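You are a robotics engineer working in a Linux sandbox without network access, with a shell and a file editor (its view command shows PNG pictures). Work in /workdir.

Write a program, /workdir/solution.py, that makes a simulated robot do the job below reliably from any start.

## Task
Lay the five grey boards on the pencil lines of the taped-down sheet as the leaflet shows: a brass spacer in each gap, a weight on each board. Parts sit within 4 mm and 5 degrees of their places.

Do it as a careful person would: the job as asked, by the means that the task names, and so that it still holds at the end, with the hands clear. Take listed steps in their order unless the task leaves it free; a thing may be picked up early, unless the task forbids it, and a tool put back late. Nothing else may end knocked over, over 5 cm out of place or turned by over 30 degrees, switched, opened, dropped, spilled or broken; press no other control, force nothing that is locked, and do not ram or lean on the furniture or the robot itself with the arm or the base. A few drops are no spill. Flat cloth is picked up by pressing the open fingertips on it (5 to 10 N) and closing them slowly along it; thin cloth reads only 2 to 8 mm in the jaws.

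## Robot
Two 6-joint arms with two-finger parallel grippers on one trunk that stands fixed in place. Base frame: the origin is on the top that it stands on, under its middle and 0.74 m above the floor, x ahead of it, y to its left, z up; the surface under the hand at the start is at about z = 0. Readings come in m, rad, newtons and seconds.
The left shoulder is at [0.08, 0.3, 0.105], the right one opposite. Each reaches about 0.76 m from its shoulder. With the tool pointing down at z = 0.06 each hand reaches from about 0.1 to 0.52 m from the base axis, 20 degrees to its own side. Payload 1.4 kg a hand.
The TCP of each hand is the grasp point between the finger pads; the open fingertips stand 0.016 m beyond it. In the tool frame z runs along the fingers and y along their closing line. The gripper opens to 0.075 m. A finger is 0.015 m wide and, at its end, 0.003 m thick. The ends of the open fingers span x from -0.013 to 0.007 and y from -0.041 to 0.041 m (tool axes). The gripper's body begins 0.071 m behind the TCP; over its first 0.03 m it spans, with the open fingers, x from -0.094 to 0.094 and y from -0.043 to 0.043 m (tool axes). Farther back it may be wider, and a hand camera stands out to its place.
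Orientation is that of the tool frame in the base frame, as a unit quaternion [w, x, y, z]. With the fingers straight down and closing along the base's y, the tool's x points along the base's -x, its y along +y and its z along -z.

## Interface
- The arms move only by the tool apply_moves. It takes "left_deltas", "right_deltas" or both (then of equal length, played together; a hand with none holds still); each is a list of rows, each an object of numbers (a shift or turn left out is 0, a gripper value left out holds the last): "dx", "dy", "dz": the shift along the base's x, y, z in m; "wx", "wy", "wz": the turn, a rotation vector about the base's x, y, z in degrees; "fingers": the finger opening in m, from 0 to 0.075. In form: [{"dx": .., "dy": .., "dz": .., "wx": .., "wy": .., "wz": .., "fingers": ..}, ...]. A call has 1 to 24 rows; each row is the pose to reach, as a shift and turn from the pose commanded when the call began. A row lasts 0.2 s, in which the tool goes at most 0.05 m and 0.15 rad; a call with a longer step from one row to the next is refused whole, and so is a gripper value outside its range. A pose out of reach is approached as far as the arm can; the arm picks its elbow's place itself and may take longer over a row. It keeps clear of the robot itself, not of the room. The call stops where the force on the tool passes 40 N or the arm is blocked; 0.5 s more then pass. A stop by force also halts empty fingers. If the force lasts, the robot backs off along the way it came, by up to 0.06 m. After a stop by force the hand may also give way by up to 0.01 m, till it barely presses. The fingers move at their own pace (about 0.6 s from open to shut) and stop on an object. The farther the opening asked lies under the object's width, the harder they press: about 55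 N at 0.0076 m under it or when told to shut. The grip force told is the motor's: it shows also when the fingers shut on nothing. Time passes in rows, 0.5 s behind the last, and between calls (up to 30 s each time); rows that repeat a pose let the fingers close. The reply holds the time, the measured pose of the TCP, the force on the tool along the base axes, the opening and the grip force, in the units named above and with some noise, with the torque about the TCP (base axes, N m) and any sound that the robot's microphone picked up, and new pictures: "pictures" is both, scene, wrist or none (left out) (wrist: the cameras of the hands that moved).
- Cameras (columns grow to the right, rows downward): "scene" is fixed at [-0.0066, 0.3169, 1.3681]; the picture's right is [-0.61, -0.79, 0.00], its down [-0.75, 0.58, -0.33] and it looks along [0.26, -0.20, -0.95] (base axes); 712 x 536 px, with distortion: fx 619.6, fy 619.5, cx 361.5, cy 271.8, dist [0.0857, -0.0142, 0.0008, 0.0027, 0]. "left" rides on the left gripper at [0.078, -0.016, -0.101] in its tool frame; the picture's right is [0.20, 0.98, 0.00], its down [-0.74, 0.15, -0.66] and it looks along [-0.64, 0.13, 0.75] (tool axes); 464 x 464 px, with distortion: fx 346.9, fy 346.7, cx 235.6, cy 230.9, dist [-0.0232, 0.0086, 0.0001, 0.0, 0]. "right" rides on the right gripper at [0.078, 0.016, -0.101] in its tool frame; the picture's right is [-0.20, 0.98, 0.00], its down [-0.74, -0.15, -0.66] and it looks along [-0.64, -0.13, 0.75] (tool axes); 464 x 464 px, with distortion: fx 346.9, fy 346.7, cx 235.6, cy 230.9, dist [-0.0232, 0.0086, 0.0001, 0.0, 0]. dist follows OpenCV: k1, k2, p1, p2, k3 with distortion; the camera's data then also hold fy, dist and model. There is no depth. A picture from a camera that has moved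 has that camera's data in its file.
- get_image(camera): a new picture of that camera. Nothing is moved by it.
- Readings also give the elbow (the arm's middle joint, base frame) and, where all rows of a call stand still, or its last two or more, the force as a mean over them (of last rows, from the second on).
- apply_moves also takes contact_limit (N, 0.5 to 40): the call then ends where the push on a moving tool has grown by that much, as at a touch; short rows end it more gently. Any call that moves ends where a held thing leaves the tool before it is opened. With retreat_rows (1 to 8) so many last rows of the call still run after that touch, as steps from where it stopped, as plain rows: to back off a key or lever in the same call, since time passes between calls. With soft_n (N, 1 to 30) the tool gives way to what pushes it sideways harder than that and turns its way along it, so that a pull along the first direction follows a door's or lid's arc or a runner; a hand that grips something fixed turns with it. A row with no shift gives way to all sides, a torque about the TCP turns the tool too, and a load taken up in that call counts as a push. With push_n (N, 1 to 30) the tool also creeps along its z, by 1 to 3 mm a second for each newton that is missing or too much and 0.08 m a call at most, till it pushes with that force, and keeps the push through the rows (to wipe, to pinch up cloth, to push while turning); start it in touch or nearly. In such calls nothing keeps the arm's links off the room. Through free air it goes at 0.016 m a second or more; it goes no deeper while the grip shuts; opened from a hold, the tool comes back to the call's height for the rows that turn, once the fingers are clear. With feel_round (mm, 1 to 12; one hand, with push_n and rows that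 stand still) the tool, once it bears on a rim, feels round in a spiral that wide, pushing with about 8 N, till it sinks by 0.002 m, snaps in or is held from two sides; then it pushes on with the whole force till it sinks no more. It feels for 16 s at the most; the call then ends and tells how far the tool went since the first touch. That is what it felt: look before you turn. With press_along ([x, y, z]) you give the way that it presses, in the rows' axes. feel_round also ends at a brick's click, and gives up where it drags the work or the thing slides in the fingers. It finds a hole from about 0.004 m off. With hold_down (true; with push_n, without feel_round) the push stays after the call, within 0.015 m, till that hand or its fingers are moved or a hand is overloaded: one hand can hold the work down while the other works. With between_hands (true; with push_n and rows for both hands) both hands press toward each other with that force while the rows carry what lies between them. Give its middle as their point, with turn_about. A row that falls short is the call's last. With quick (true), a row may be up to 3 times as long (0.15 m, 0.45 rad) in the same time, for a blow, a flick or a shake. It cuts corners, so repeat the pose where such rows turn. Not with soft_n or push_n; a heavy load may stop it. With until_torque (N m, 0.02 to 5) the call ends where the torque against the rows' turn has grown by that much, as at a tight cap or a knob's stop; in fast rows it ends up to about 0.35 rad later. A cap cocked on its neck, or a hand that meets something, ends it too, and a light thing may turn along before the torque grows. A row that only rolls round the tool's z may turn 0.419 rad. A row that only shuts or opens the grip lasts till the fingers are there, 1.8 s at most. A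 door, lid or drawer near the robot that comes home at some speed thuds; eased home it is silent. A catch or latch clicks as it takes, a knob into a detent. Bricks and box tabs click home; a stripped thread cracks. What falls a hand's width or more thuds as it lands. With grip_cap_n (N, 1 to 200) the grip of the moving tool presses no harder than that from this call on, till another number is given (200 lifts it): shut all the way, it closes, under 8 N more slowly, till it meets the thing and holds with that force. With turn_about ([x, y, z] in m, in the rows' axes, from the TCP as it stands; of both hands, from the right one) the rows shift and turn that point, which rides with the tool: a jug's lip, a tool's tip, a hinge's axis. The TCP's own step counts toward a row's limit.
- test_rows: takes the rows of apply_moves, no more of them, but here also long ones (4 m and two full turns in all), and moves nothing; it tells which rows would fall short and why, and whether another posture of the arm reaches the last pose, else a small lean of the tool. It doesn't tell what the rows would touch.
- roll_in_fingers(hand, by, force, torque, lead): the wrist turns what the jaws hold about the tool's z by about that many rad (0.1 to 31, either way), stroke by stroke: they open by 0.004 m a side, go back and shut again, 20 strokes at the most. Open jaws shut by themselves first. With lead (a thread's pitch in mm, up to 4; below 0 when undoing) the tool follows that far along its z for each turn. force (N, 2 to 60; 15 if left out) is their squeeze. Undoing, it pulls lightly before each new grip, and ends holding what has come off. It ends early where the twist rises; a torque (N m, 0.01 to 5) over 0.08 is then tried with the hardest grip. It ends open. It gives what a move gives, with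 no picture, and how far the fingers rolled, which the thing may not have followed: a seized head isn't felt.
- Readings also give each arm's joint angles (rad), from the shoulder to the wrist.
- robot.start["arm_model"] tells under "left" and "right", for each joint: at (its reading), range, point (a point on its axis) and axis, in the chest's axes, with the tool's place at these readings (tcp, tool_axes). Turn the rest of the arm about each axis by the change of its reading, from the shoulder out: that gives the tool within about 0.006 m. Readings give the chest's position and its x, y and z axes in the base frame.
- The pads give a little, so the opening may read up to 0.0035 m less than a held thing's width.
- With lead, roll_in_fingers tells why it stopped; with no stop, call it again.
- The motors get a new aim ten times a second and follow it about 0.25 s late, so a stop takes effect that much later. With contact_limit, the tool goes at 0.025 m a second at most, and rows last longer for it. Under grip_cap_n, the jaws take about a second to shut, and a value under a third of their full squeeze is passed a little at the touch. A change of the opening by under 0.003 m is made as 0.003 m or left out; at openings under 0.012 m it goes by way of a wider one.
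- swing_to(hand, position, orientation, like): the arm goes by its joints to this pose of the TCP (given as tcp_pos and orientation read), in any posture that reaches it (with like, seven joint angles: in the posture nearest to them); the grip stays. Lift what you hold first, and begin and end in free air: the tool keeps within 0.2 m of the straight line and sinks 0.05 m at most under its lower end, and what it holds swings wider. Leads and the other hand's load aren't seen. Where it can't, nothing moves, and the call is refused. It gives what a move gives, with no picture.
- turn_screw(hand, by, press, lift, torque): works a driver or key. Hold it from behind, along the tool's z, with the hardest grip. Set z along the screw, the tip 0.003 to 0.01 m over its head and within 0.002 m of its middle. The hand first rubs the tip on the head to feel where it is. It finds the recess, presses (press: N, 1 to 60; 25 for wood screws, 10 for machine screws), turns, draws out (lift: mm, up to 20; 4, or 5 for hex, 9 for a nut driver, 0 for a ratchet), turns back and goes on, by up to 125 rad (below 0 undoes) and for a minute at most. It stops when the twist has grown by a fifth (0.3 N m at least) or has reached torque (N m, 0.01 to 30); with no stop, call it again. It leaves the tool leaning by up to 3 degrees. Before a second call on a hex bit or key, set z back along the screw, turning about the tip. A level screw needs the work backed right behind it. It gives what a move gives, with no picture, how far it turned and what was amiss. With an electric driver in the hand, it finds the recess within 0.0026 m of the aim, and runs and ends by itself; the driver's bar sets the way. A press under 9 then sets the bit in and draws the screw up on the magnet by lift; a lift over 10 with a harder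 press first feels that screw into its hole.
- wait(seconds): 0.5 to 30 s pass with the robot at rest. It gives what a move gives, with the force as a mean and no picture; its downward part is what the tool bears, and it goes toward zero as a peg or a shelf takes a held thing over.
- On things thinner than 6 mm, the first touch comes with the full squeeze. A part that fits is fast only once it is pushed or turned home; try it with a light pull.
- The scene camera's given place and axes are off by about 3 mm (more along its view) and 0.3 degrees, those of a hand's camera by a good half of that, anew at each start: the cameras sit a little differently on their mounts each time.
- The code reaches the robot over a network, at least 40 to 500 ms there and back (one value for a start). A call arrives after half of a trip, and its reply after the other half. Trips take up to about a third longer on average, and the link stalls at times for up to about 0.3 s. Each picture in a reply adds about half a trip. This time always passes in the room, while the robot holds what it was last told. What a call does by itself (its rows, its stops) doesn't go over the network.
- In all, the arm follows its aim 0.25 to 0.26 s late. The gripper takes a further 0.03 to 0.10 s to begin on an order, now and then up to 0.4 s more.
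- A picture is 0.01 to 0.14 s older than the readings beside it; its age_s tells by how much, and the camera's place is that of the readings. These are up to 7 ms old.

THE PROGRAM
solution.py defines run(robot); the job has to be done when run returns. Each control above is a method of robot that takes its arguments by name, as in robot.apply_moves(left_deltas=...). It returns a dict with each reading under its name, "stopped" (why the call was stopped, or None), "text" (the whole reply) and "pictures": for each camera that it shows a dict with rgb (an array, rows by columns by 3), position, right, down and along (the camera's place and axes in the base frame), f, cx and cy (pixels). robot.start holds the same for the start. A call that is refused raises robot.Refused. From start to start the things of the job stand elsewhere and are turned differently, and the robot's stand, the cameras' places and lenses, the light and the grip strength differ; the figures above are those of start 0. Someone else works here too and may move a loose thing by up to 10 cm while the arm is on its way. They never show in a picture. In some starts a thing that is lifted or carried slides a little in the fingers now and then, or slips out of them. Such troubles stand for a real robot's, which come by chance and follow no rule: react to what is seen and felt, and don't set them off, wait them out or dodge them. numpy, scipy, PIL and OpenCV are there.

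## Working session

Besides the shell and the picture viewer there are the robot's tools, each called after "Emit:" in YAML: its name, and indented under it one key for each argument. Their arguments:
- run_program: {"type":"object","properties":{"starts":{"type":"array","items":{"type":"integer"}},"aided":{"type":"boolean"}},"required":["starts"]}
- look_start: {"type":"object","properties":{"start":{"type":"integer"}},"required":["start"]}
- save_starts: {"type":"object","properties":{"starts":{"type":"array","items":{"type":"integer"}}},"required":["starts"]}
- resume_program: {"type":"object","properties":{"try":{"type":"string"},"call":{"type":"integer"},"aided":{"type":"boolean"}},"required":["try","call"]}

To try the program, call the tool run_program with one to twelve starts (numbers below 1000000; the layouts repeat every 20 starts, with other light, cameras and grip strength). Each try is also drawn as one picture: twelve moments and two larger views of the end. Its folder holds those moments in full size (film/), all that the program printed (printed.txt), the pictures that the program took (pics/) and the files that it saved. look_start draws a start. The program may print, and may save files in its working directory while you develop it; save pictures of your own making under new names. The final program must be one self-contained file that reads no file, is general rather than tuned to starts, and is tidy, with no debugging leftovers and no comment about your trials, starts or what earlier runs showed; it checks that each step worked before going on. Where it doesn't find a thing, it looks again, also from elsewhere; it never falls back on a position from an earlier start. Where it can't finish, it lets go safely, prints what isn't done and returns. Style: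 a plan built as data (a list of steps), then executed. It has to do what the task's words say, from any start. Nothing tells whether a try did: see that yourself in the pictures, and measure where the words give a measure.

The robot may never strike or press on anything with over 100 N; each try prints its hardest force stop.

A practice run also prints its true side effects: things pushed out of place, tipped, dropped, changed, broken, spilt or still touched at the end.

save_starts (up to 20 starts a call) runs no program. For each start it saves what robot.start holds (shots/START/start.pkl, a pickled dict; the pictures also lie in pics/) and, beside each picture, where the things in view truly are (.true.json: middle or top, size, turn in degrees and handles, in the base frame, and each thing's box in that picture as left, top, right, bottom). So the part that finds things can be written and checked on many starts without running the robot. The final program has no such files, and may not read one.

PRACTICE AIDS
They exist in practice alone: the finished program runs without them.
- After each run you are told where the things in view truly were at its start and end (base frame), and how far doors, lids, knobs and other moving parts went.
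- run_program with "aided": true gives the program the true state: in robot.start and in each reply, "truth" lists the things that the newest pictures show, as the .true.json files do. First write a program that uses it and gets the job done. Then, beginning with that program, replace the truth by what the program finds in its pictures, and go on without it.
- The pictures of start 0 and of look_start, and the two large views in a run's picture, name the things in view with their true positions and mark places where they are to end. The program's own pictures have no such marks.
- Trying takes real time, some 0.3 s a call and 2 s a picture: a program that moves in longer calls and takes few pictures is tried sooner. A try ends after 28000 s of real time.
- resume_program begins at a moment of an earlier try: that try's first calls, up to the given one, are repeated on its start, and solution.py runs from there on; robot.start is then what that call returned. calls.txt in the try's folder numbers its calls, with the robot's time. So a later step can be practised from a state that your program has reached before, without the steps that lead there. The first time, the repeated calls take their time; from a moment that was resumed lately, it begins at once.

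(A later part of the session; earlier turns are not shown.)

```bash
cd /workdir && cat src/p1_geometry.py src/p2_arm.py
```

```text
"""Lay out the five boards of a box on the pencil lines, with spacers and weights.

The arms are first calibrated on the pencil lines, the table is surveyed with the hand
cameras, and then the leaflet's steps (see PLAN) are done and checked one by one.
All lengths are in metres and all poses are 4 x 4 matrices in the table's frame.
"""
import copy
import itertools
from collections import Counter
from contextlib import suppress
from dataclasses import dataclass
from functools import cached_property

import cv2
import numpy as np
from scipy import ndimage
from scipy.spatial import KDTree
from scipy.spatial.transform import Rotation

X, Y, Z = np.eye(3)
DEG, MM = np.pi / 180, 1e-3
DOWN = np.diag([-1.0, 1.0, -1.0])


class Trouble(Exception):
    """Something did not work as it was meant to."""


class NoWay(Trouble):
    """A move was not begun, as it would touch something."""


MISHAPS = (Trouble, ValueError, IndexError, cv2.error)  # odd pictures can upset the reckoning


# ---------------------------------------------------------------- poses

def turn(vector):
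    """Rotation matrices of rotation vectors."""
    vector = np.array(vector, float)
    return Rotation.from_rotvec(vector.reshape(-1, 3)).as_matrix().reshape(vector.shape + (3,))


def about(axis, angle):
    return turn(np.multiply.outer(angle, axis))


def pose(rotation=np.eye(3), place=(0, 0, 0)):
    place = np.asarray(place, float)
    result = np.zeros(np.broadcast_shapes(rotation.shape[:-2], place.shape[:-1]) + (4, 4))
    result[..., :3, :3], result[..., :3, 3], result[..., 3, 3] = rotation, place, 1
    return result


def shift(*place):
    return pose(place=place[0] if len(place) == 1 else place)


def inverse(frame):
    return np.linalg.inv(frame)


def carried(frame, points):
    """Points given in a frame, in the axes that the frame is given in."""
    return np.asarray(points) @ np.swapaxes(frame[..., :3, :3], -1, -2) + (
        frame[:3, 3] if frame.ndim == 2 else frame[..., None, :3, 3])


def difference(to, start):
    """Turn and shift (six numbers) that lead from one pose to another."""
    rotation = to[..., :3, :3] @ np.swapaxes(start[..., :3, :3], -1, -2)
    vector = Rotation.from_matrix(rotation.reshape(-1, 3, 3)).as_rotvec()
    return np.concatenate([vector.reshape(rotation.shape[:-1]),
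                           to[..., :3, 3] - start[..., :3, 3]], axis=-1)


def nudged(frame, step):
    """The pose after a turn about its own origin and a shift."""
    return pose(turn(step[..., :3]) @ frame[..., :3, :3], frame[..., :3, 3] + step[..., 3:])


def line(start, end, step):
    """Poses that lead straight from one to another, at most a step apart."""
    way = difference(end, start)
    count = int(max(length(way[3:]) / step, length(way[:3]) / (5 * step))) + 1
    return nudged(start, np.outer(np.arange(1, count + 1) / count, way))


def turned(frame, pivot, rotation):
    """The pose after a turn about a point."""
    return shift(pivot) @ pose(rotation) @ shift(-pivot) @ frame


def length(vector):
    return np.linalg.norm(vector, axis=-1)


def unit(vector):
    return vector / (length(vector)[..., None] + 1e-12)


def from_segment(points, start, end):
    """How far points lie from a straight stretch."""
    way = end - start
    share = np.clip(((points - start) * way).sum(-1) / length(way) ** 2, 0, 1)
    return length(points - start - share[..., None] * way)


def grid(*axes):
    """All combinations of the given values, one in a row."""
    return np.stack(np.meshgrid(*axes, indexing="ij"), axis=-1).reshape(-1, len(axes))


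# ---------------------------------------------------------------- the arms

JOINT_LOW = np.array([-2.583, -1.536, 0.3, -1.536, 0.035, -2.059])
JOINT_HIGH = np.array([3.019, 2.059, 3.054, 1.536, 3.107, 2.059])
SHOULDER = np.array([0.02, 0, 0.105])
UPPER_ARM, FOREARM, WRIST_LINK = 0.264, np.array([0.245, 0, 0.06]), 0.074
WRIST_TO_TCP = np.array([0.044, 0, 0.1663])
LINK_MASSES = (1.4, 1.0, 0.45, 0.4, 0.7)
WIDEST = 0.075
HOME = np.array([0, 25, 75, 80, 90, 0]) * DEG  # here the readings tell the true place of the tool

# Ways in which the true arm differs from its readings: usual value and spread.
ARM_ERRORS = {
    "offset": (np.zeros(6), np.array([1, 0.5, 0.5, 2.5, 2, 3.5]) * DEG),
    "flex": (np.array([0, 0.045, 0.11, 0.2, 0.13, 0]) * DEG,
             np.array([0.001, 0.03, 0.04, 0.1, 0.1, 0.1]) * DEG),
    "play": (np.array([0, 0.18, 0, 0.03, 0.1, 0.04]) * DEG,
             np.array([0.001, 0.1, 0.05, 0.06, 0.06, 0.05]) * DEG),
    "lag": (np.array([-0.07, 0, -0.01, -0.02, 0, -0.035]) * DEG, np.full(6, 0.03 * DEG)),
    "stand": (np.array([-0.1 * DEG, -0.7 * DEG, 0, 0, 0, 0]),
              np.array([0.3 * DEG, 0.45 * DEG, 0.01 * DEG, 7 * MM, 7 * MM, 3 * MM])),
    "mount": (np.zeros(6), np.array([0.18 * DEG] * 3 + [1.5 * MM, 1.5 * MM, 2.2 * MM])),
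}
USUAL_ERRORS, ERROR_SPREAD = (np.array(column) for column in zip(*ARM_ERRORS.values()))
SIGHTING_NOISE = np.array([0.12 * DEG] * 3 + [0.45 * MM] * 3)
# How far (rad) a joint's aim leads before the joint breaks loose, and its N m per rad.
STICTION = np.array([3, 7, 6, 4.5, 5, 7]) * 1e-3
STIFFNESS = np.array([80, 80, 80, 40, 10, 10])


def forward(side, joints):
    """Tool pose, joint places and joint axes of an arm, reckoned from its foot."""
    swing = about(Z, -side * joints[..., 0])
    pitches = np.cumsum(joints[..., 1:4] - [0, np.pi / 2, np.pi / 2], axis=-1)
    upper, fore, link = (swing @ about(Y, pitches[..., i]) for i in range(3))
    shoulder = swing @ SHOULDER
    elbow = shoulder + UPPER_ARM * upper[..., 2]
    knuckle = elbow + fore @ FOREARM
    wrist = knuckle - WRIST_LINK * link[..., 2]
    hand = (link @ about(X, side * (joints[..., 4] - np.pi / 2))
            @ about(Z, side * joints[..., 5]) @ DOWN)
    places = np.stack([shoulder, shoulder, elbow, knuckle, wrist, wrist], axis=-2)
    axes = np.stack([-side * swing[..., 2], swing[..., 1], swing[..., 1], swing[..., 1],
                     side * link[..., 0], -side * hand[..., 2]], axis=-2)
    return pose(hand, wrist + hand @ WRIST_TO_TCP), places, axes


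def backward(side, tool):
    """Joint angles for tool poses, and how much stretch of the arm they leave."""
    wrist = tool[..., :3, 3] - tool[..., :3, :3] @ WRIST_TO_TCP - SHOULDER[2] * Z
    bearing = np.arctan2(wrist[..., 1], wrist[..., 0])
    hand = about(Z, -bearing) @ tool[..., :3, :3] @ DOWN
    pitch = np.arctan2(hand[..., 0, 2], hand[..., 2, 2])
    out = length(wrist[..., :2]) - SHOULDER[0] + WRIST_LINK * np.sin(pitch)
    up = wrist[..., 2] + WRIST_LINK * np.cos(pitch)
    span, a, b = np.hypot(out, up), UPPER_ARM, length(FOREARM)
    shoulder = np.arctan2(out, up) - np.arccos(
        np.clip((a * a + span * span - b * b) / (2 * a * span), -1, 1))
    elbow = np.arctan2(FOREARM[2], FOREARM[0]) + np.arccos(
        np.clip((span * span - a * a - b * b) / (2 * a * b), -1, 1))
    joints = np.stack([-side * bearing, shoulder, elbow, pitch + np.pi - shoulder - elbow,
                       np.pi / 2 - side * np.arcsin(np.clip(hand[..., 1, 2], -1, 1)),
                       side * np.arctan2(hand[..., 1, 0], hand[..., 1, 1])], axis=-1)
    return joints, a + b - span


def bent(side, joints, bend):
    """The joints after a change, of 0.15 rad at most, that moves the tool as `bend` would."""
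    target, change = bend @ forward(side, joints)[0], 0
    for _ in range(3):
        tool, places, axes = forward(side, joints + change)
        slopes = np.concatenate([axes, np.cross(axes, tool[..., None, :3, 3] - places)], axis=-1)
        normal = slopes @ np.swapaxes(slopes, -1, -2) + 1e-4 * np.eye(6)
        change += np.linalg.solve(normal, slopes @ difference(target, tool)[..., None])[..., 0]
        change *= 0.15 / np.maximum(np.abs(change).max(-1, keepdims=True), 0.15)
    return joints + change


def gravity_torques(side, joints, load):
    tool, places, axes = forward(side, joints)
    middles = [(places[..., i, :] + places[..., i + 1, :]) / 2 for i in (1, 2, 3)]
    middles += [places[..., 4, :], places[..., 5, :] + tool[..., :3, :3] @ [0.012, 0, 0.07],
                tool[..., :3, 3]]
    torques = np.zeros(joints.shape)
    for last, (mass, middle) in enumerate(zip(LINK_MASSES + (load,), middles), start=2):
        moment = np.cross(middle[..., None, :] - places, -9.81 * mass * Z)
        torques[..., :last] += (moment * axes).sum(-1)[..., :last]
    return torques


def camera_pose(picture):
    axes = np.array([picture["right"], picture["down"], picture["along"]]).T
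    return pose(Rotation.from_matrix(axes).as_matrix(), picture["position"])


class Arm:
    """One arm. It takes and gives true poses, and makes up for the friction in its joints."""

    def __init__(self, robot, name):
        self.robot, self.name = robot, name
        self.side = 1 if name == "left" else -1
        self.foot = shift(0.06, 0.3 * self.side, 0)
        self.errors, self.sightings = USUAL_ERRORS.copy(), []
        self.doubt = np.diag(ERROR_SPREAD.ravel() ** 2)
        self.trim = np.zeros(6)
        self.holding = self.held = None  # a thing, and its pose in the tool frame
        self.white = self.sight = None  # the paper's colour in its pictures, and their free field
        self.read(robot.start)
        self.nominal_mount = (inverse(self.foot @ forward(self.side, self.joints)[0])
                              @ camera_pose(robot.start["pictures"][name]))

    def read(self, reply, aim=None):
        w, x, y, z = reply[self.name + "_orientation"]
        tool = pose(Rotation.from_quat([x, y, z, w]).as_matrix(), reply[self.name + "_tcp_pos"])
        self.aim, self.width = aim, reply[self.name + "_width"]
        self.note(tool)

    def note(self, reading):
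        """Take in the tool's pose as the motors tell it."""
        self.joints = backward(self.side, inverse(self.foot) @ reading)[0]
        self.aim = self.joints if self.aim is None else self.aim
        self.tool = self.tool_at(self.joints, self.aim - self.joints)
        if self.holding:
            self.holding.pose = self.tool @ self.held

    @property
    def load(self):
        return self.holding.kind.mass if self.holding else 0.0

    # From readings to true poses and back.

    def true_joints(self, joints, push, errors):
        """Where the joints truly stand at some readings; `push` is how far their aims lead."""
        offset, flex, play, lag, stand = errors[:5]

        def slackened(joints, load):
            torques = gravity_torques(self.side, joints, load)
            return joints + offset + flex * torques + play * np.tanh(torques / 0.05)

        lean = pose(turn(stand[:3]))
        back = forward(self.side, HOME)[0] - lean @ forward(self.side, slackened(HOME, 0))[0]
        return bent(self.side, slackened(joints, self.load) + lag * np.tanh(push / 1e-3),
                    shift(back[:3, 3]) @ lean)

    def stand(self, errors):
        return shift(errors[4, 3:]) @ self.foot

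    def tool_at(self, joints, push=0.0, errors=None):
        errors = self.errors if errors is None else errors
        return self.stand(errors) @ forward(self.side, self.true_joints(joints, push, errors))[0]

    def mount(self, errors=None):
        """The camera's pose in the tool frame."""
        return nudged(self.nominal_mount, (self.errors if errors is None else errors)[5])

    def solve(self, tool):
        """Joint readings for true tool poses, and how far (rad) each keeps from a limit."""
        def leeway(joints):
            return np.minimum(joints - JOINT_LOW, JOINT_HIGH - joints).min(-1)

        true, stretch = backward(self.side, inverse(self.stand(self.errors)) @ tool)
        joints = true - self.errors[0]
        near = (stretch > 0) & (leeway(joints) > -0.2)
        for _ in range(4 * near.any()):
            joints[near] += true[near] - self.true_joints(joints[near], 0.0, self.errors)
        return joints, np.minimum(leeway(joints), 8 * stretch)

    def camera_at(self, joints, push, errors):
        return self.tool_at(joints, push, errors) @ self.mount(errors)

    def calibrate(self, camera):
        """Take in that the camera is now seen to have this true pose."""
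        self.sightings.append((self.joints, self.aim - self.joints, camera))
        joints, pushes, cameras = (np.array(column) for column in zip(*self.sightings))
        ahead = shift(0, 0, 0.15)

        def misfit(scaled):
            errors = USUAL_ERRORS + scaled.reshape(-1, 6) * ERROR_SPREAD
            reckoned = self.camera_at(joints, pushes, errors)
            return (difference(reckoned @ ahead, cameras @ ahead) / SIGHTING_NOISE).ravel()

        scaled = ((self.errors - USUAL_ERRORS) / ERROR_SPREAD).ravel()
        ones = np.eye(scaled.size)
        for _ in range(3):
            now = misfit(scaled)
            slopes = np.array([misfit(scaled + 1e-3 * one) - now for one in ones]).T / 1e-3
            weights = 1 / (1 + (now / 3) ** 2) if len(joints) > 5 else np.ones(now.size)
            certainty = slopes.T * weights @ slopes + ones
            scaled = scaled - np.linalg.solve(certainty, slopes.T * weights @ now + scaled)
        self.errors = USUAL_ERRORS + scaled.reshape(-1, 6) * ERROR_SPREAD
        self.doubt = np.linalg.inv(certainty) * np.outer(ERROR_SPREAD, ERROR_SPREAD)
        self.tool = self.tool_at(self.joints, self.aim - self.joints)

    # Moving.

    def send(self, aims, fingers=None, step=0.04, **options):
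        """Command the joints through these aims, in rows that are short enough."""
        rows, last = [], self.aim
        for aim in aims:
            for count in itertools.count(1):
                part = np.linspace(last, aim, count + 1)
                tools = forward(self.side, part)[0]
                steps = difference(tools[1:], tools[:-1])
                if length(steps[:, 3:]).max() < step and length(steps[:, :3]).max() < 0.14:
                    break
            rows += list(part[1:])
            last = aim
        for first in range(0, len(rows), 24):
            part = np.array(rows[first:first + 24])
            steps = difference(forward(self.side, part)[0], forward(self.side, self.aim)[0])
            names = ("wx", "wy", "wz", "dx", "dy", "dz")
            deltas = [dict(zip(names, (row / ([DEG] * 3 + [1] * 3)).tolist())) for row in steps]
            if fingers is not None:
                deltas = [dict(row, fingers=float(fingers)) for row in deltas]
            try:
                reply = self.robot.apply_moves(**{self.name + "_deltas": deltas}, **options)
            except self.robot.Refused as refusal:
                raise Trouble(f"a move of the {self.name} arm was refused ({refusal})") from None
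            stopped = reply["stopped"] or ("out of reach" in reply["text"] and "out of reach")
            self.read(reply, None if stopped else part[-1])
            if stopped:
                raise Trouble(f"the {self.name} arm stopped short ({stopped})")

    def sag(self, joints):
        """How far the joints' aims have to lead to bear the load."""
        empty, laden = (gravity_torques(self.side, joints, load) for load in (0, self.load))
        return (empty - laden) / STIFFNESS + self.trim

    def follow(self, path, **options):
        """Pass through joint readings; each joint's aim leads by its friction."""
        path = np.array(path)
        leads = STICTION / 2 * np.tanh(np.diff(path, axis=0, prepend=[self.joints]) / 2e-3)
        self.send(path + leads + self.sag(path), **options)

    def postures(self, tools):
        joints, room = self.solve(np.asarray(tools))
        if room.min() < 0.005:
            raise Trouble(f"the {self.name} arm cannot reach there")
        return joints

    def glide(self, tool, step=0.012, **options):
        """Move the tool in a straight line."""
        self.follow(self.postures(line(self.tool, tool, step)), **options)

    def ease(self, tools, shake=1.8, rest=8, **options):
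        """Move through poses while a fading shake keeps the joints from sticking."""
        path = self.postures([*tools, *[tools[-1]] * rest])
        rows = np.arange(len(path))
        sizes = np.interp(rows - len(path), [-rest - 2, -2, -1], [shake, 0.5, 0])
        shakes = np.outer(sizes * (-1) ** rows, STICTION * [1, 1, 1, -1, 1, 1])
        self.send(path + shakes + self.sag(path), **options)

    def settle(self, tool, within=1.5 * MM, **options):
        """Come to rest at a pose in free air, and learn what the aims need for that."""
        for _ in range(4):
            self.ease(line(self.tool, tool, 0.008), **options)
            miss = length(difference(tool, self.tool)[3:])
            if miss < 0.012:
                lack = self.postures(tool) - self.joints
                self.trim = np.clip(self.trim + 0.6 * lack, -0.03, 0.03)
            if miss < within:
                break
        if miss > within + 4 * MM:
            self.trim = np.zeros(6)
            raise Trouble(f"the {self.name} hand is held up by something")

    def grip(self, fingers, **options):
        self.send([self.aim] * 2, fingers=fingers, **options)

    def relax(self):
        """Stop pressing on whatever the tool touches."""
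        self.send([self.joints + self.trim])
```

```bash
cd /workdir && free -m; cat /sys/fs/cgroup/memory.max /sys/fs/cgroup/memory.peak /sys/fs/cgroup/memory.events 2>/dev/null; dmesg 2>/dev/null | tail -5; ls -la --time-style=full-iso runs/029_start160/pics | tail -5; for r in runs/029_*; do echo $r $(grep -m1 stock $r/events.txt | cut -c1-30); done; cat t97.py
```

```text
               total        used        free      shared  buff/cache   available
Mem:            3984         344        3665          13         197        3640
Swap:              0           0           0
-rw-r--r-- 1 agent agent 257641 1970-01-01 00:00:00.000000000 +0000 145_right.png
-rw-r--r-- 1 agent agent    273 1970-01-01 00:00:00.000000000 +0000 147_right.json
-rw-r--r-- 1 agent agent 256784 1970-01-01 00:00:00.000000000 +0000 147_right.png
-rw-r--r-- 1 agent agent    274 1970-01-01 00:00:00.000000000 +0000 149_right.json
-rw-r--r-- 1 agent agent 261031 1970-01-01 00:00:00.000000000 +0000 149_right.png
runs/029_start160
runs/029_start162 131 326 stock 60 fbo lwa
runs/029_start164 124 274 stock 53 fbo lwa
runs/029_start165 109 252 stock 49 fbo lwa
runs/029_start166 125 325 stock 53 fbo lwa
runs/029_start167 108 226 stock 47 fbo lwa
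runs/029_start169 165 320 stock 76 lwa lwa
runs/029_start170 118 283 stock 53 fbo lwe
runs/029_start171 120 261 stock 53 fbo lwa
runs/029_start173 111 227 stock 49 fbo lwa
runs/029_start174 105 230 stock 48 fbo lwa
runs/029_start178 115 264 stock 52 fbo lwa
# smoke test of vision + planning on a recorded run
from dl import *
run=sys.argv[1]; d=data(run); c=max(d['points']); job=jobat(run,c); room=job.room; wh=lambda a,g:np.zeros(len(g))
V=[rview(run,i) for i,e in enumerate(d['views']) if e['call']>c and e['tag']=='look_round']; spots=carried(room.sheet,grid(*[np.arange(-4,5)*.027]*2,[-.012]))
take_stock(room,V,spots); print(len(V),len(room.things),sum(t.laid for t in room.things))
for st,th in list(job.layout.parts.items())[::4]:
    print(st,[round(overlooks(room,a,th)[0]) if overlooks(room,a,th)[0]<1e9 else None for a in job.arms],job.layout.lies_well(st,job.leniency(st)), bool(best_push(room,job.arms,th,job.layout.goal(st),wh)) if th.flat else '')
a=job.arms[0]; print(np.degrees(raised(a,a.joints,.04)),a.sag(a.joints),len(arm_hulls(a)))
p=FakeRobot(0).start['pictures']['scene']; print(find_sheet(View(p,camera_pose(p)))[:3,3])
```

```bash
cd /workdir && cat src/p4_view.py src/p6_look.py
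```

```text
# ---------------------------------------------------------------- pictures

def sample(image, pixels):
    """Values of an image at fractional pixel positions (column, row)."""
    where = [pixels[..., 1], pixels[..., 0]]
    if image.ndim == 3:
        return np.stack([sample(image[..., i], pixels) for i in range(image.shape[2])], -1)
    return ndimage.map_coordinates(image, where, order=1, mode="nearest", output=np.float32)


def materials(rgb):
    """Which pixels show which material, judged by their colour against the paper's."""
    red, green, blue = np.moveaxis(np.log(cv2.GaussianBlur(rgb, (0, 0), 1.1) + 0.02), 2, 0)
    warm, tint = red - blue, green - (red + blue) / 2
    brass = tint > np.maximum(0.125, 0.035 + 0.15 * warm)
    iron = (tint > 0.038) & (warm < np.interp(green, [-1.5, -1], [0.45, 0.15])) & (green < -0.8)
    return {"brass": brass & ~iron, "iron": iron,
            "card": (warm > 0.095) & (warm < 0.27) & (np.abs(tint - 0.015) < 0.03),
            "wood": (warm > 0.35) & ~brass,
            "table": (warm < -0.025) & (tint < 0.035) & (green > -1.15)}


class View:
    """A picture with the true pose of its camera, which may be off by about `doubt`.

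    `free` marks the pixels that are not blocked, at first by the hulls of the hand.
    """

    def __init__(self, picture, camera, white=None, hand=(), doubt=2 * MM):
        self.picture, self.camera, self.doubt = picture, camera, doubt
        rgb = picture["rgb"].astype(np.float32) / np.float32(255 if white is None else white)
        self.smooth, self.stuff = cv2.GaussianBlur(rgb, (0, 0), 0.6), materials(rgb)
        self.shade = np.log(cv2.GaussianBlur(rgb.mean(2), (0, 0), 0.7) + 0.02)
        self.glare = picture["rgb"][..., :2].min(2) > 248
        self.free = np.pad(~self.shadow(hand, 4)[2:-2, 2:-2], 2)

    def but(self, **changes):
        view = copy.copy(self)
        view.__dict__.update(changes)
        return view

    def past(self, things):
        """The view without what these things cover."""
        hulls = [hull for thing in things for hull in thing.hulls()]
        return self.but(free=self.free & ~self.shadow(hulls, 3))

    @property
    def place(self):
        return self.camera[:3, 3]

    def pixels_for(self, size, point):
        return size * self.picture["f"] / length(point - self.place)

    def local(self, points):
        return (points - self.place) @ self.camera[:3, :3]

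    def project(self, points):
        local, lens = self.local(points), self.picture
        x, y = np.moveaxis(np.clip(local[..., :2] / np.maximum(local[..., 2:], 1e-4), -2, 2), -1, 0)
        k1, k2, p1, p2, k3 = lens["dist"]
        r2 = np.minimum(x * x + y * y, 1.5)
        scale = 1 + r2 * (k1 + r2 * (k2 + r2 * k3))
        return np.stack([
            (x * scale + 2 * p1 * x * y + p2 * (r2 + 2 * x * x)) * lens["f"] + lens["cx"],
            (y * scale + 2 * p2 * x * y + p1 * (r2 + 2 * y * y)) * lens["fy"] + lens["cy"]], -1)

    def slopes(self, points, normals, pivot):
        """How far points move along picture directions as their thing turns and shifts."""
        local = self.local(points)
        inward = -(normals * local[:, :2]).sum(1) / local[:, 2]
        pull = np.c_[normals, inward] * self.picture["f"] / local[:, 2:] @ self.camera[:3, :3].T
        return np.hstack([np.cross(points - pivot, pull), pull])

    def shadow(self, hulls, grow=0):
        """The pixels that convex hulls cover."""
        mask = np.zeros(self.shade.shape, np.uint8)
        for hull in hulls:
            if self.local(hull)[:, 2].max() > 0:
                outline = cv2.convexHull(self.project(hull).astype(np.float32))
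                cv2.fillConvexPoly(mask, np.rint(outline * 16).astype(np.int32), 1, shift=4)
        kernel = cv2.getStructuringElement(cv2.MORPH_ELLIPSE, (2 * abs(grow) + 1,) * 2)
        return (cv2.dilate if grow > 0 else cv2.erode)(mask, kernel) > 0

    @staticmethod
    def on(mask, pixels):
        """A mask's values at pixel positions; outside the picture, those of its rim."""
        column, row = np.moveaxis(np.rint(pixels).astype(int), -1, 0)
        return mask[np.clip(row, 0, mask.shape[0] - 1), np.clip(column, 0, mask.shape[1] - 1)]

    def shows(self, points, mask=True):
        """Whether points lie on free pixels, or on those free pixels that a mask marks."""
        return self.on(self.free & mask, self.project(points))


def hand_view(arm):
    picture = arm.robot.get_image(camera=arm.name)["pictures"][arm.name]
    arm.note(camera_pose(picture) @ inverse(arm.nominal_mount))
    tool, reach = arm.tool, arm.side * (arm.width / 2 + np.array([-0.034, 0.03]))
    hulls = [*finger_hulls(arm.width), grid([-0.02, 0.008], reach, [-0.074, -0.063]),
             grid([-0.094, 0.004], [-0.048, 0.048], [-0.1, -0.071])]
    return View(picture, tool @ arm.mount(), arm.white, [carried(tool, hull) for hull in hulls])


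def arm_hulls(arm):
    """Rough hulls round the links and the hand of an arm."""
    places = np.vstack([0 * X, forward(arm.side, arm.joints)[1][1:5]]) + arm.foot[:3, 3]
    ball = 0.042 * unit(grid(*[(-1, 0, 1)] * 3))
    hand = carried(arm.tool, HAND_BALLS[:, :3] * [1, arm.side, 1])[:, None] + 0.5 * ball
    return [*(np.vstack([a + ball, b + ball]) for a, b in zip(places, places[1:])),
            np.vstack(hand), *(carried(arm.tool, hull) for hull in finger_hulls(arm.width))]


def scene_view(arms, white=None):
    picture = arms[0].robot.get_image(camera="scene")["pictures"]["scene"]
    hulls = [hull for arm in arms for hull in arm_hulls(arm)]
    return View(picture, camera_pose(picture), white, hulls, 5 * MM)


def paper_white(view, sheet):
    points = carried(sheet, grid(*[np.linspace(-0.12, 0.12, 25)] * 2, [0]))
    shown = view.shows(points)
    colours = sample(view.picture["rgb"], view.project(points[shown] if shown.any() else points))
    return np.median(colours[colours.sum(1) >= np.percentile(colours.sum(1), 60)], axis=0)


def refine(start, measure, spread, reaches):
    """Fit a pose to picture measurements, which are sought less and less far from it.

    `spread` tells how far the pose may well be turned and shifted, and goes on for any further
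    unknowns. `measure(pose, reach, *further)` gives slopes, misses and weights.
    """
    change, hold = np.zeros(len(spread)), 1 / np.asarray(spread) ** 2
    for reach in reaches:
        slopes, misses, weights = measure(nudged(start, change[:6]), reach, *change[6:])
        change += np.linalg.solve(slopes.T * weights @ slopes + np.diag(hold),
                                  slopes.T * weights @ misses - hold * change)
    return nudged(start, change[:6]), change[6:]


def edge_points(corners, spacing):
    """Points along the sides of a polygon, and the direction of their side."""
    points, ways = [], []
    for a, b in zip(corners, np.roll(corners, -1, axis=0)):
        count = max(int(length(b - a) / spacing), 2)
        points.append(a + np.linspace(0.05, 0.95, count)[:, None] * (b - a))
        ways.append(np.tile(unit(b - a), (count, 1)))
    return np.vstack(points), np.vstack(ways)


def rectangle(x, y, z=0.0):
    return np.array([[-x, -y, 2 * z], [x, -y, 2 * z], [x, y, 2 * z], [-x, y, 2 * z]]) / 2


def across(view, points, ways):
    """Pixels of edge points, with unit vectors along and across the edge in the picture."""
    pixels = view.project(points)
    along = unit(view.project(points + MM * ways) - pixels)
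    return pixels, along, along[:, ::-1] * [1, -1]


# ---------------------------------------------------------------- the sheet

FLOOR_SIZE, WALL_HEIGHT, GAP, BOARD = (0.13, 0.11), 0.05, 0.006, 0.0023
PENCIL = 0.5 * MM


def pencil_lines():
    x, y = FLOOR_SIZE
    out = GAP + WALL_HEIGHT / 2
    outlines = [(0, 0, x, y)]
    outlines += [(0, sign * (y / 2 + out), x, WALL_HEIGHT) for sign in (-1, 1)]
    outlines += [(sign * (x / 2 + out), 0, WALL_HEIGHT, y) for sign in (-1, 1)]
    lines = [edge_points(rectangle(a + PENCIL, b + PENCIL) + [u, v, 0], 0.003)
             for u, v, a, b in outlines]
    return [np.vstack(column) for column in zip(*lines)]


LINE_POINTS, LINE_WAYS = pencil_lines()


def find_sheet(view):
    """The rough pose of the white sheet on its dark mat, or None."""
    step = 0.003
    xs, ys = np.arange(-0.1, 0.8, step), np.arange(-0.65, 0.65, step)
    pixels = view.project(grid(xs, ys, [SHEET_HEIGHT])).reshape(len(xs), len(ys), 2)
    seen = view.on(view.free, pixels).astype(np.float32)
    layers = np.dstack([sample(view.shade, pixels) * seen, seen])
    offsets = grid(*[np.arange(-76, 77) * step] * 2, [0])

    def under(band):
        """The mean shade under a band round each spot, and the share of the band that is seen."""
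        sums = cv2.filter2D(layers, -1, (band / band.sum()).astype(np.float32),
                            borderType=cv2.BORDER_CONSTANT)
        return sums[..., 0] / np.maximum(sums[..., 1], 0.01), sums[..., 1]

    best = (0.55, None)
    for yaw in np.arange(-45, 45) * DEG:
        ring = np.abs(offsets @ about(Z, yaw)).max(1).reshape(153, 153)
        paper, share = under(np.abs(ring - PAPER / 2 + 0.006) < 0.006)
        mat, _ = under((ring > PAPER / 2) & (ring < MAT / 2 - 0.003))
        score = (paper - mat) * np.sqrt(share.clip(0)) * (share > 0.35)
        i, j = np.unravel_index(score.argmax(), score.shape)
        if score[i, j] > best[0]:
            best = score[i, j], pose(about(Z, yaw), [xs[i], ys[j], SHEET_HEIGHT])
    return best[1]


def line_misses(view, sheet, reach):
    """For the pencil lines in a view: slopes, misses in pixels, and where a line was found."""
    points, offsets = carried(sheet, LINE_POINTS), np.arange(-reach - 3, reach + 3.1, 0.5)
    pixels, along, normals = across(view, points, LINE_WAYS @ sheet[:3, :3].T)
    scan = pixels[:, None] + offsets[:, None] * normals[:, None]
    profile = np.mean([sample(view.shade, scan + k * along[:, None]) for k in range(-2, 3)], 0)
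    free = ndimage.minimum_filter1d(view.on(view.free, scan), 13, axis=1)[:, 6:-6]
    sides = np.minimum(profile[:, :-12], profile[:, 12:])
    bare = np.abs(profile[:, :-12] - profile[:, 12:]) < 0.1
    dark = (sides - profile[:, 6:-6]) * (free & bare)
    best, rows = dark.argmax(1), np.arange(len(points))
    window = best[:, None] + np.arange(13)
    core = sides[rows, best, None] - 0.3 * dark[rows, best, None] - profile[rows[:, None], window]
    core = np.maximum(core, 0)
    misses = (core * offsets[window]).sum(1) / (core.sum(1) + 1e-9)
    return view.slopes(points, normals, sheet[:3, 3]), misses, dark[rows, best] > 0.03


def fit_lines(view, guesses):
    """The pose at which the bare sheet's pencil lines appear in a view, or None."""
    ground = cv2.morphologyEx(view.shade, cv2.MORPH_CLOSE, np.ones((7, 7)))
    paper = (ground > np.percentile(ground, 90) - 0.7) & view.free
    paper = ndimage.binary_erosion(paper, np.ones((7, 7)))
    away = ndimage.distance_transform_edt((ground - view.shade) * paper < 0.06)
    downhill = -np.dstack(np.gradient(cv2.GaussianBlur(away, (0, 0), 1))[::-1])

    def roughly(sheet, reach):
        points = carried(sheet, LINE_POINTS[::3])
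        pixels = view.project(points)
        misses = sample(away, pixels)
        weights = view.on(paper, pixels) / (1 + (misses / reach) ** 2) ** 2 / reach ** 2
        return view.slopes(points, sample(downhill, pixels), sheet[:3, 3]), misses, weights

    def agreement(sheet):
        pixels = view.project(carried(sheet, LINE_POINTS))
        return (view.on(paper, pixels) * (np.exp(-sample(away, pixels) ** 2 / 2) - 0.4)).sum()

    def finely(sheet, reach):
        slopes, misses, found = line_misses(view, sheet, 1)
        return slopes, misses, 10 * found / (1 + (misses / reach) ** 2)

    spread = [0.06] * 3 + [0.03] * 3
    reaches = (20, 12, 8, 5, 4, 3, 2, 2, 1.5)
    tries = [refine(guess, roughly, spread, reaches)[0] for guess in guesses]
    sheet = refine(max(tries, key=agreement), finely, spread, (1, 1, 0.5, 0.5, 0.5))[0]
    _, misses, found = line_misses(view, sheet, 1)
    matched = (found & (np.abs(misses) < 0.5)).sum()
    in_sight = view.shows(carried(sheet, LINE_POINTS)).sum()
    return sheet if matched > max(0.65 * in_sight, 0.45 * len(LINE_POINTS)) else None


# ---------------------------------------------------------------- looking

GAZE_ANGLE = 21 * DEG
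GAZE = about(Y, -GAZE_ANGLE) @ Z  # from the camera past the fingertips, in tool axes
SIGHTINGS = 10


def gazes(arm, targets, distances, bearings, slants, twists=(0,)):
    """Reachable postures that show points from these distances, bearings, slants and twists.

    The bearing is reckoned from the way out of the arm's foot, the slant from straight down.
    """
    choices = grid(range(len(targets)), distances, bearings, slants, twists)
    index, distance, bearing, slant, twist = choices.T
    target = np.asarray(targets)[index.astype(int)]
    out = target - arm.foot[:3, 3]
    hand = (about(Z, np.arctan2(out[:, 1], out[:, 0]) + bearing * DEG)
            @ about(Y, GAZE_ANGLE - slant * DEG) @ DOWN @ about(GAZE, twist * DEG))
    place = target - distance[:, None] * (hand @ GAZE) - hand @ arm.mount()[:3, 3]
    joints, room = arm.solve(pose(hand, place))
    return joints[room > 0.08]


def calibrate(room, arm):
    """Learn an arm's errors from the pencil lines, seen from postures far apart."""
    joints = gazes(arm, [room.sheet[:3, 3]], (0.25, 0.3, 0.36, 0.42), range(-60, 61, 20),
                   range(25, 61, 8), range(-90, 91, 30))
    risks = room.risk(arm, joints, WIDEST, margin=0.08)
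    joints = joints[risks < risks.min() + 2]
    novelty, whites = 3 - 0.1 * length(joints - joints.mean(0)), []
    chance = np.random.default_rng(0)
    for _ in range(2 * SIGHTINGS):
        goal = joints[novelty.argmax()]
        novelty = np.minimum(novelty, length((joints - goal) * [1.5, 1, 1, 1, 1, 0.6]))
        try:
            travel(room, arm, goal)
        except NoWay:
            continue
        view = hand_view(arm)
        draws = chance.multivariate_normal(arm.errors.ravel(), arm.doubt,
                                           6 if len(arm.sightings) > 3 else 40)
        guesses = [view.camera @ inverse(arm.camera_at(arm.joints, 0, errors.reshape(-1, 6)))
                   @ room.sheet for errors in draws]
        seen = fit_lines(view, [room.sheet] + guesses)
        if seen is not None:
            arm.calibrate(room.sheet @ inverse(seen) @ view.camera)
            whites.append(paper_white(view, seen))
        if len(arm.sightings) >= SIGHTINGS and whites:
            arm.white, arm.sight = np.median(whites, axis=0), view.but(camera=np.eye(4))
            return
    raise Trouble(f"the {arm.name} hand could not make out the pencil lines")


def park(room, arm):
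    if length(arm.joints - rest_posture(arm)) > 0.1:
        travel(room, arm, rest_posture(arm), WIDEST)


def survey(room, arm, spots, needs, distances, chance):
    """Views that show spots from several sides, as often as each needs; `needs` is used up."""
    targets = chance.choice(len(spots), 90, p=needs / needs.sum())
    targets = spots[targets] + chance.normal(0, 0.015, (90, 3)) * [1, 1, 0]
    bearings = (-45, -20, 5, 30) + chance.uniform(0, 15, 4)
    joints = gazes(arm, targets, distances, bearings, (18, 32, 46, 58))
    cameras = arm.tool_at(joints) @ arm.mount()
    rays = spots + 0.02 * Z - cameras[:, None, :3, 3]
    sight = arm.sight.shows(rays @ cameras[:, :3, :3])
    rays, away = unit(rays), length(rays)
    worth = sight * np.minimum(distances[-1] / away, 1) ** 2 * np.clip(-1.5 * rays[..., 2], 0, 1)
    views = []
    for _ in range(9 * bool(len(joints))):
        gains = np.minimum(worth, needs).sum(1)
        best = np.argsort(-gains)[:60]
        gains = gains[best] / (1 + room.risk(arm, joints[best], WIDEST, margin=0.04) / 3)
        if gains.max() < 2:
            break
        chosen = best[gains.argmax()]
        try:
            travel(room, arm, joints[chosen], WIDEST)
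        except NoWay:
            worth[length(joints - joints[chosen]) < 0.3] = 0
            continue
        views.append(hand_view(arm))
        carve(room, views[-1])
        needs -= np.minimum(worth[chosen], needs)
        worth *= np.minimum(length(rays - rays[chosen]) / 0.35, 1) ** (worth[chosen] > 0)
    return views


def look_round(room, arms, spots, needs, distances, chance):
    """Survey spots, each with the nearer arm, and take stock of what is there."""
    away = np.array([length(spots - arm.foot[:3, 3]) + 0.08 * arm.side for arm in arms])
    views = []
    for index, arm in enumerate(arms):
        own = needs * (away.argmin(0) == index)
        for _ in range(3):
            if own.sum() > 0.15 * min(needs.sum(), 50):
                park(room, arms[1 - index])
                views += survey(room, arm, spots, own, distances, chance)
    take_stock(room, views, spots[needs > 0])


def search(room, arms, kinds, thoroughness, chance):
    """Look for things of some kinds.

    With growing thoroughness: where the scene camera shows their like (0), also where it does
    not show the table (1), or all over (2).
    """
    for arm in arms:
        park(room, arm)
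    scene = scene_view(arms, room.white)
    carve(room, scene)
    scene = scene.past(room.things)
    spots = carried(room.sheet, grid(np.arange(TABLE_NEAR + 0.02, TABLE_FAR - 0.01, 0.03),
                                     np.arange(TABLE_LEFT - 0.04, -0.75, -0.03), [-SHEET_HEIGHT]))
    away = np.min([length(spots - arm.foot[:3, 3]) for arm in arms], axis=0)
    spots = spots[(away > 0.08) & (away < 0.72) & (spots[:, 0] > -0.08) & (spots[:, 1] > -0.62)]
    patches = spots[:, None] + grid(*[np.linspace(-0.018, 0.018, 7)] * 2, [0.02])
    stuffs = np.any([scene.stuff[kind.stuff] for kind in kinds], axis=0)
    likely = scene.shows(patches, stuffs).mean(1) > 0.08
    hidden = scene.shows(patches, scene.stuff["table"]).mean(1) < 0.7
    needs = np.where(likely, 1.8, 0.8 * np.maximum(thoroughness + hidden - 1, 0))
    if needs.any():
        look_round(room, arms, spots, needs, (0.26, 0.33), chance)


def sight(room, arm):
    """A view from the hand, and the pose that takes true places to those the arm reckons with.

    Over the sheet, the pencil lines and the laid boards tell where the camera truly is.
    """
    view = hand_view(arm)
    paper = view.shadow([carried(room.sheet, rectangle(PAPER, PAPER))], 3)
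    paper &= ~view.shadow([thing.hulls()[0] for thing in room.things if thing.flat], -3)
    view.stuff["brass"] |= view.glare & ~paper
    if not room.ground(arm.tool[:3, 3]) and not view.shows(room.sheet[:3, 3]):
        return view.but(doubt=0.7 * MM), np.eye(4)
    bare = view.past(room.things)
    boards = [(thing, *unblocked(room, [view], thing))
              for thing in room.things if thing.laid and thing.flat]

    def measure(sheet, radius):
        pixels = max(view.pixels_for(radius, arm.tool[:3, 3]), 2.0)
        parts = [line_misses(bare, sheet, round(pixels))]
        for board, own in boards:
            frame = sheet @ inverse(room.sheet) @ board.pose
            parts.append(outline_misses(own, board.kind, frame, round(pixels), sheet[:3, 3])[:3])
        slopes, misses, found = (np.concatenate(column) for column in zip(*parts))
        return slopes, misses, trusted(misses, found, pixels)

    radii = np.array([3.5, 3, 2, 1.5, 0, 0, 0]) * MM
    sheet = refine(room.sheet, measure, [0.3 * DEG] * 3 + [1.5 * MM] * 3, radii)[0]
    drift = sheet @ inverse(room.sheet)
    return view.but(camera=inverse(drift) @ view.camera, doubt=0.25 * MM), drift


def two_sides(arm, thing, joints, costs, apart):
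    """Of postures with their costs, two that show a thing from different sides; the better last."""
    cameras = arm.tool_at(joints) @ arm.mount()
    rays = unit(thing.middle - cameras[:, :3, 3])
    shown = arm.sight.shows(carried(inverse(cameras), balls_on(thing.hulls())[:, :3])).mean(1)
    facing = np.abs(rays @ thing.pose[:3, 2]) if thing.kind.stuff == "card" else 1
    costs = costs + 15 * (1 - shown) + 40 * np.maximum(0.45 - facing, 0)
    best = costs[0].argmin()
    other = (costs[-1] + 40 * np.maximum(apart - length(rays - rays[best]), 0)).argmin()
    return costs[0, best], joints[[other, best]]


def close_ups(room, arm, thing, tool):
    """Two postures that show a thing; the second is so near a tool pose that it errs alike."""
    back, tilt, swing = grid((0.03, 0.055, 0.08, 0.11), np.arange(-24, 37, 12) * DEG,
                             np.arange(-24, 25, 12) * DEG).T
    out = unit((thing.middle - arm.foot[:3, 3]) * [1, 1, 0])
    rotations = turn(np.outer(tilt, np.cross(out, Z)) + np.outer(swing, out))
    joints, slack = arm.solve(turned(tool @ shift(np.outer(-back, Z)), tool[:3, 3], rotations))
    costs = room.risk(arm, joints, WIDEST) + TOUCH * (slack < 0.04) + 6 * np.hypot(tilt, swing)
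    return two_sides(arm, thing, joints, costs + np.outer([50, 10], back), 0.3)[1]


def overlooks(room, arm, thing):
    """A cost and two postures that show a thing steeply, along with what lies round it."""
    joints = gazes(arm, [thing.middle], (0.19, 0.23), range(-60, 61, 20), range(8, 60, 10),
                   (-30, 0, 30))
    if not len(joints):
        return np.inf, joints
    rays = unit(thing.middle - (arm.tool_at(joints) @ arm.mount())[:, :3, 3])
    sight_lines = thing.middle - rays[:, None] * [[0.03], [0.045], [0.06]]
    hidden = room.clearance(sight_lines, thing).min(1) < 0.005
    costs = (room.risk(arm, joints, WIDEST) + 5 * hidden + 20 * (1 + rays[:, 2])
             + length(joints - arm.joints))
    return two_sides(arm, thing, joints, costs[None], 0.5)


def locate(room, arm, thing, postures, reach=0.015, height=0.004):
    """Measure a thing closely from some postures; gives the drift of the last look.

    A thing that is not there is struck from the room.
    """
    views, thing.laid = [], False
    for joints in postures:
        travel(room, arm, joints, WIDEST)
        view, drift = sight(room, arm)
        views.append(view)
    views[-1].doubt = 0.1 * MM
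    frame, borne = fit(thing, unblocked(room, views, thing), rest_spread(thing.kind, height), reach)
    if borne < 0.5:
        room.things.remove(thing)
        raise Trouble(f"the {thing.kind.name} is not where it was thought to be")
    thing.pose, thing.measured = frame, True
    return drift
```

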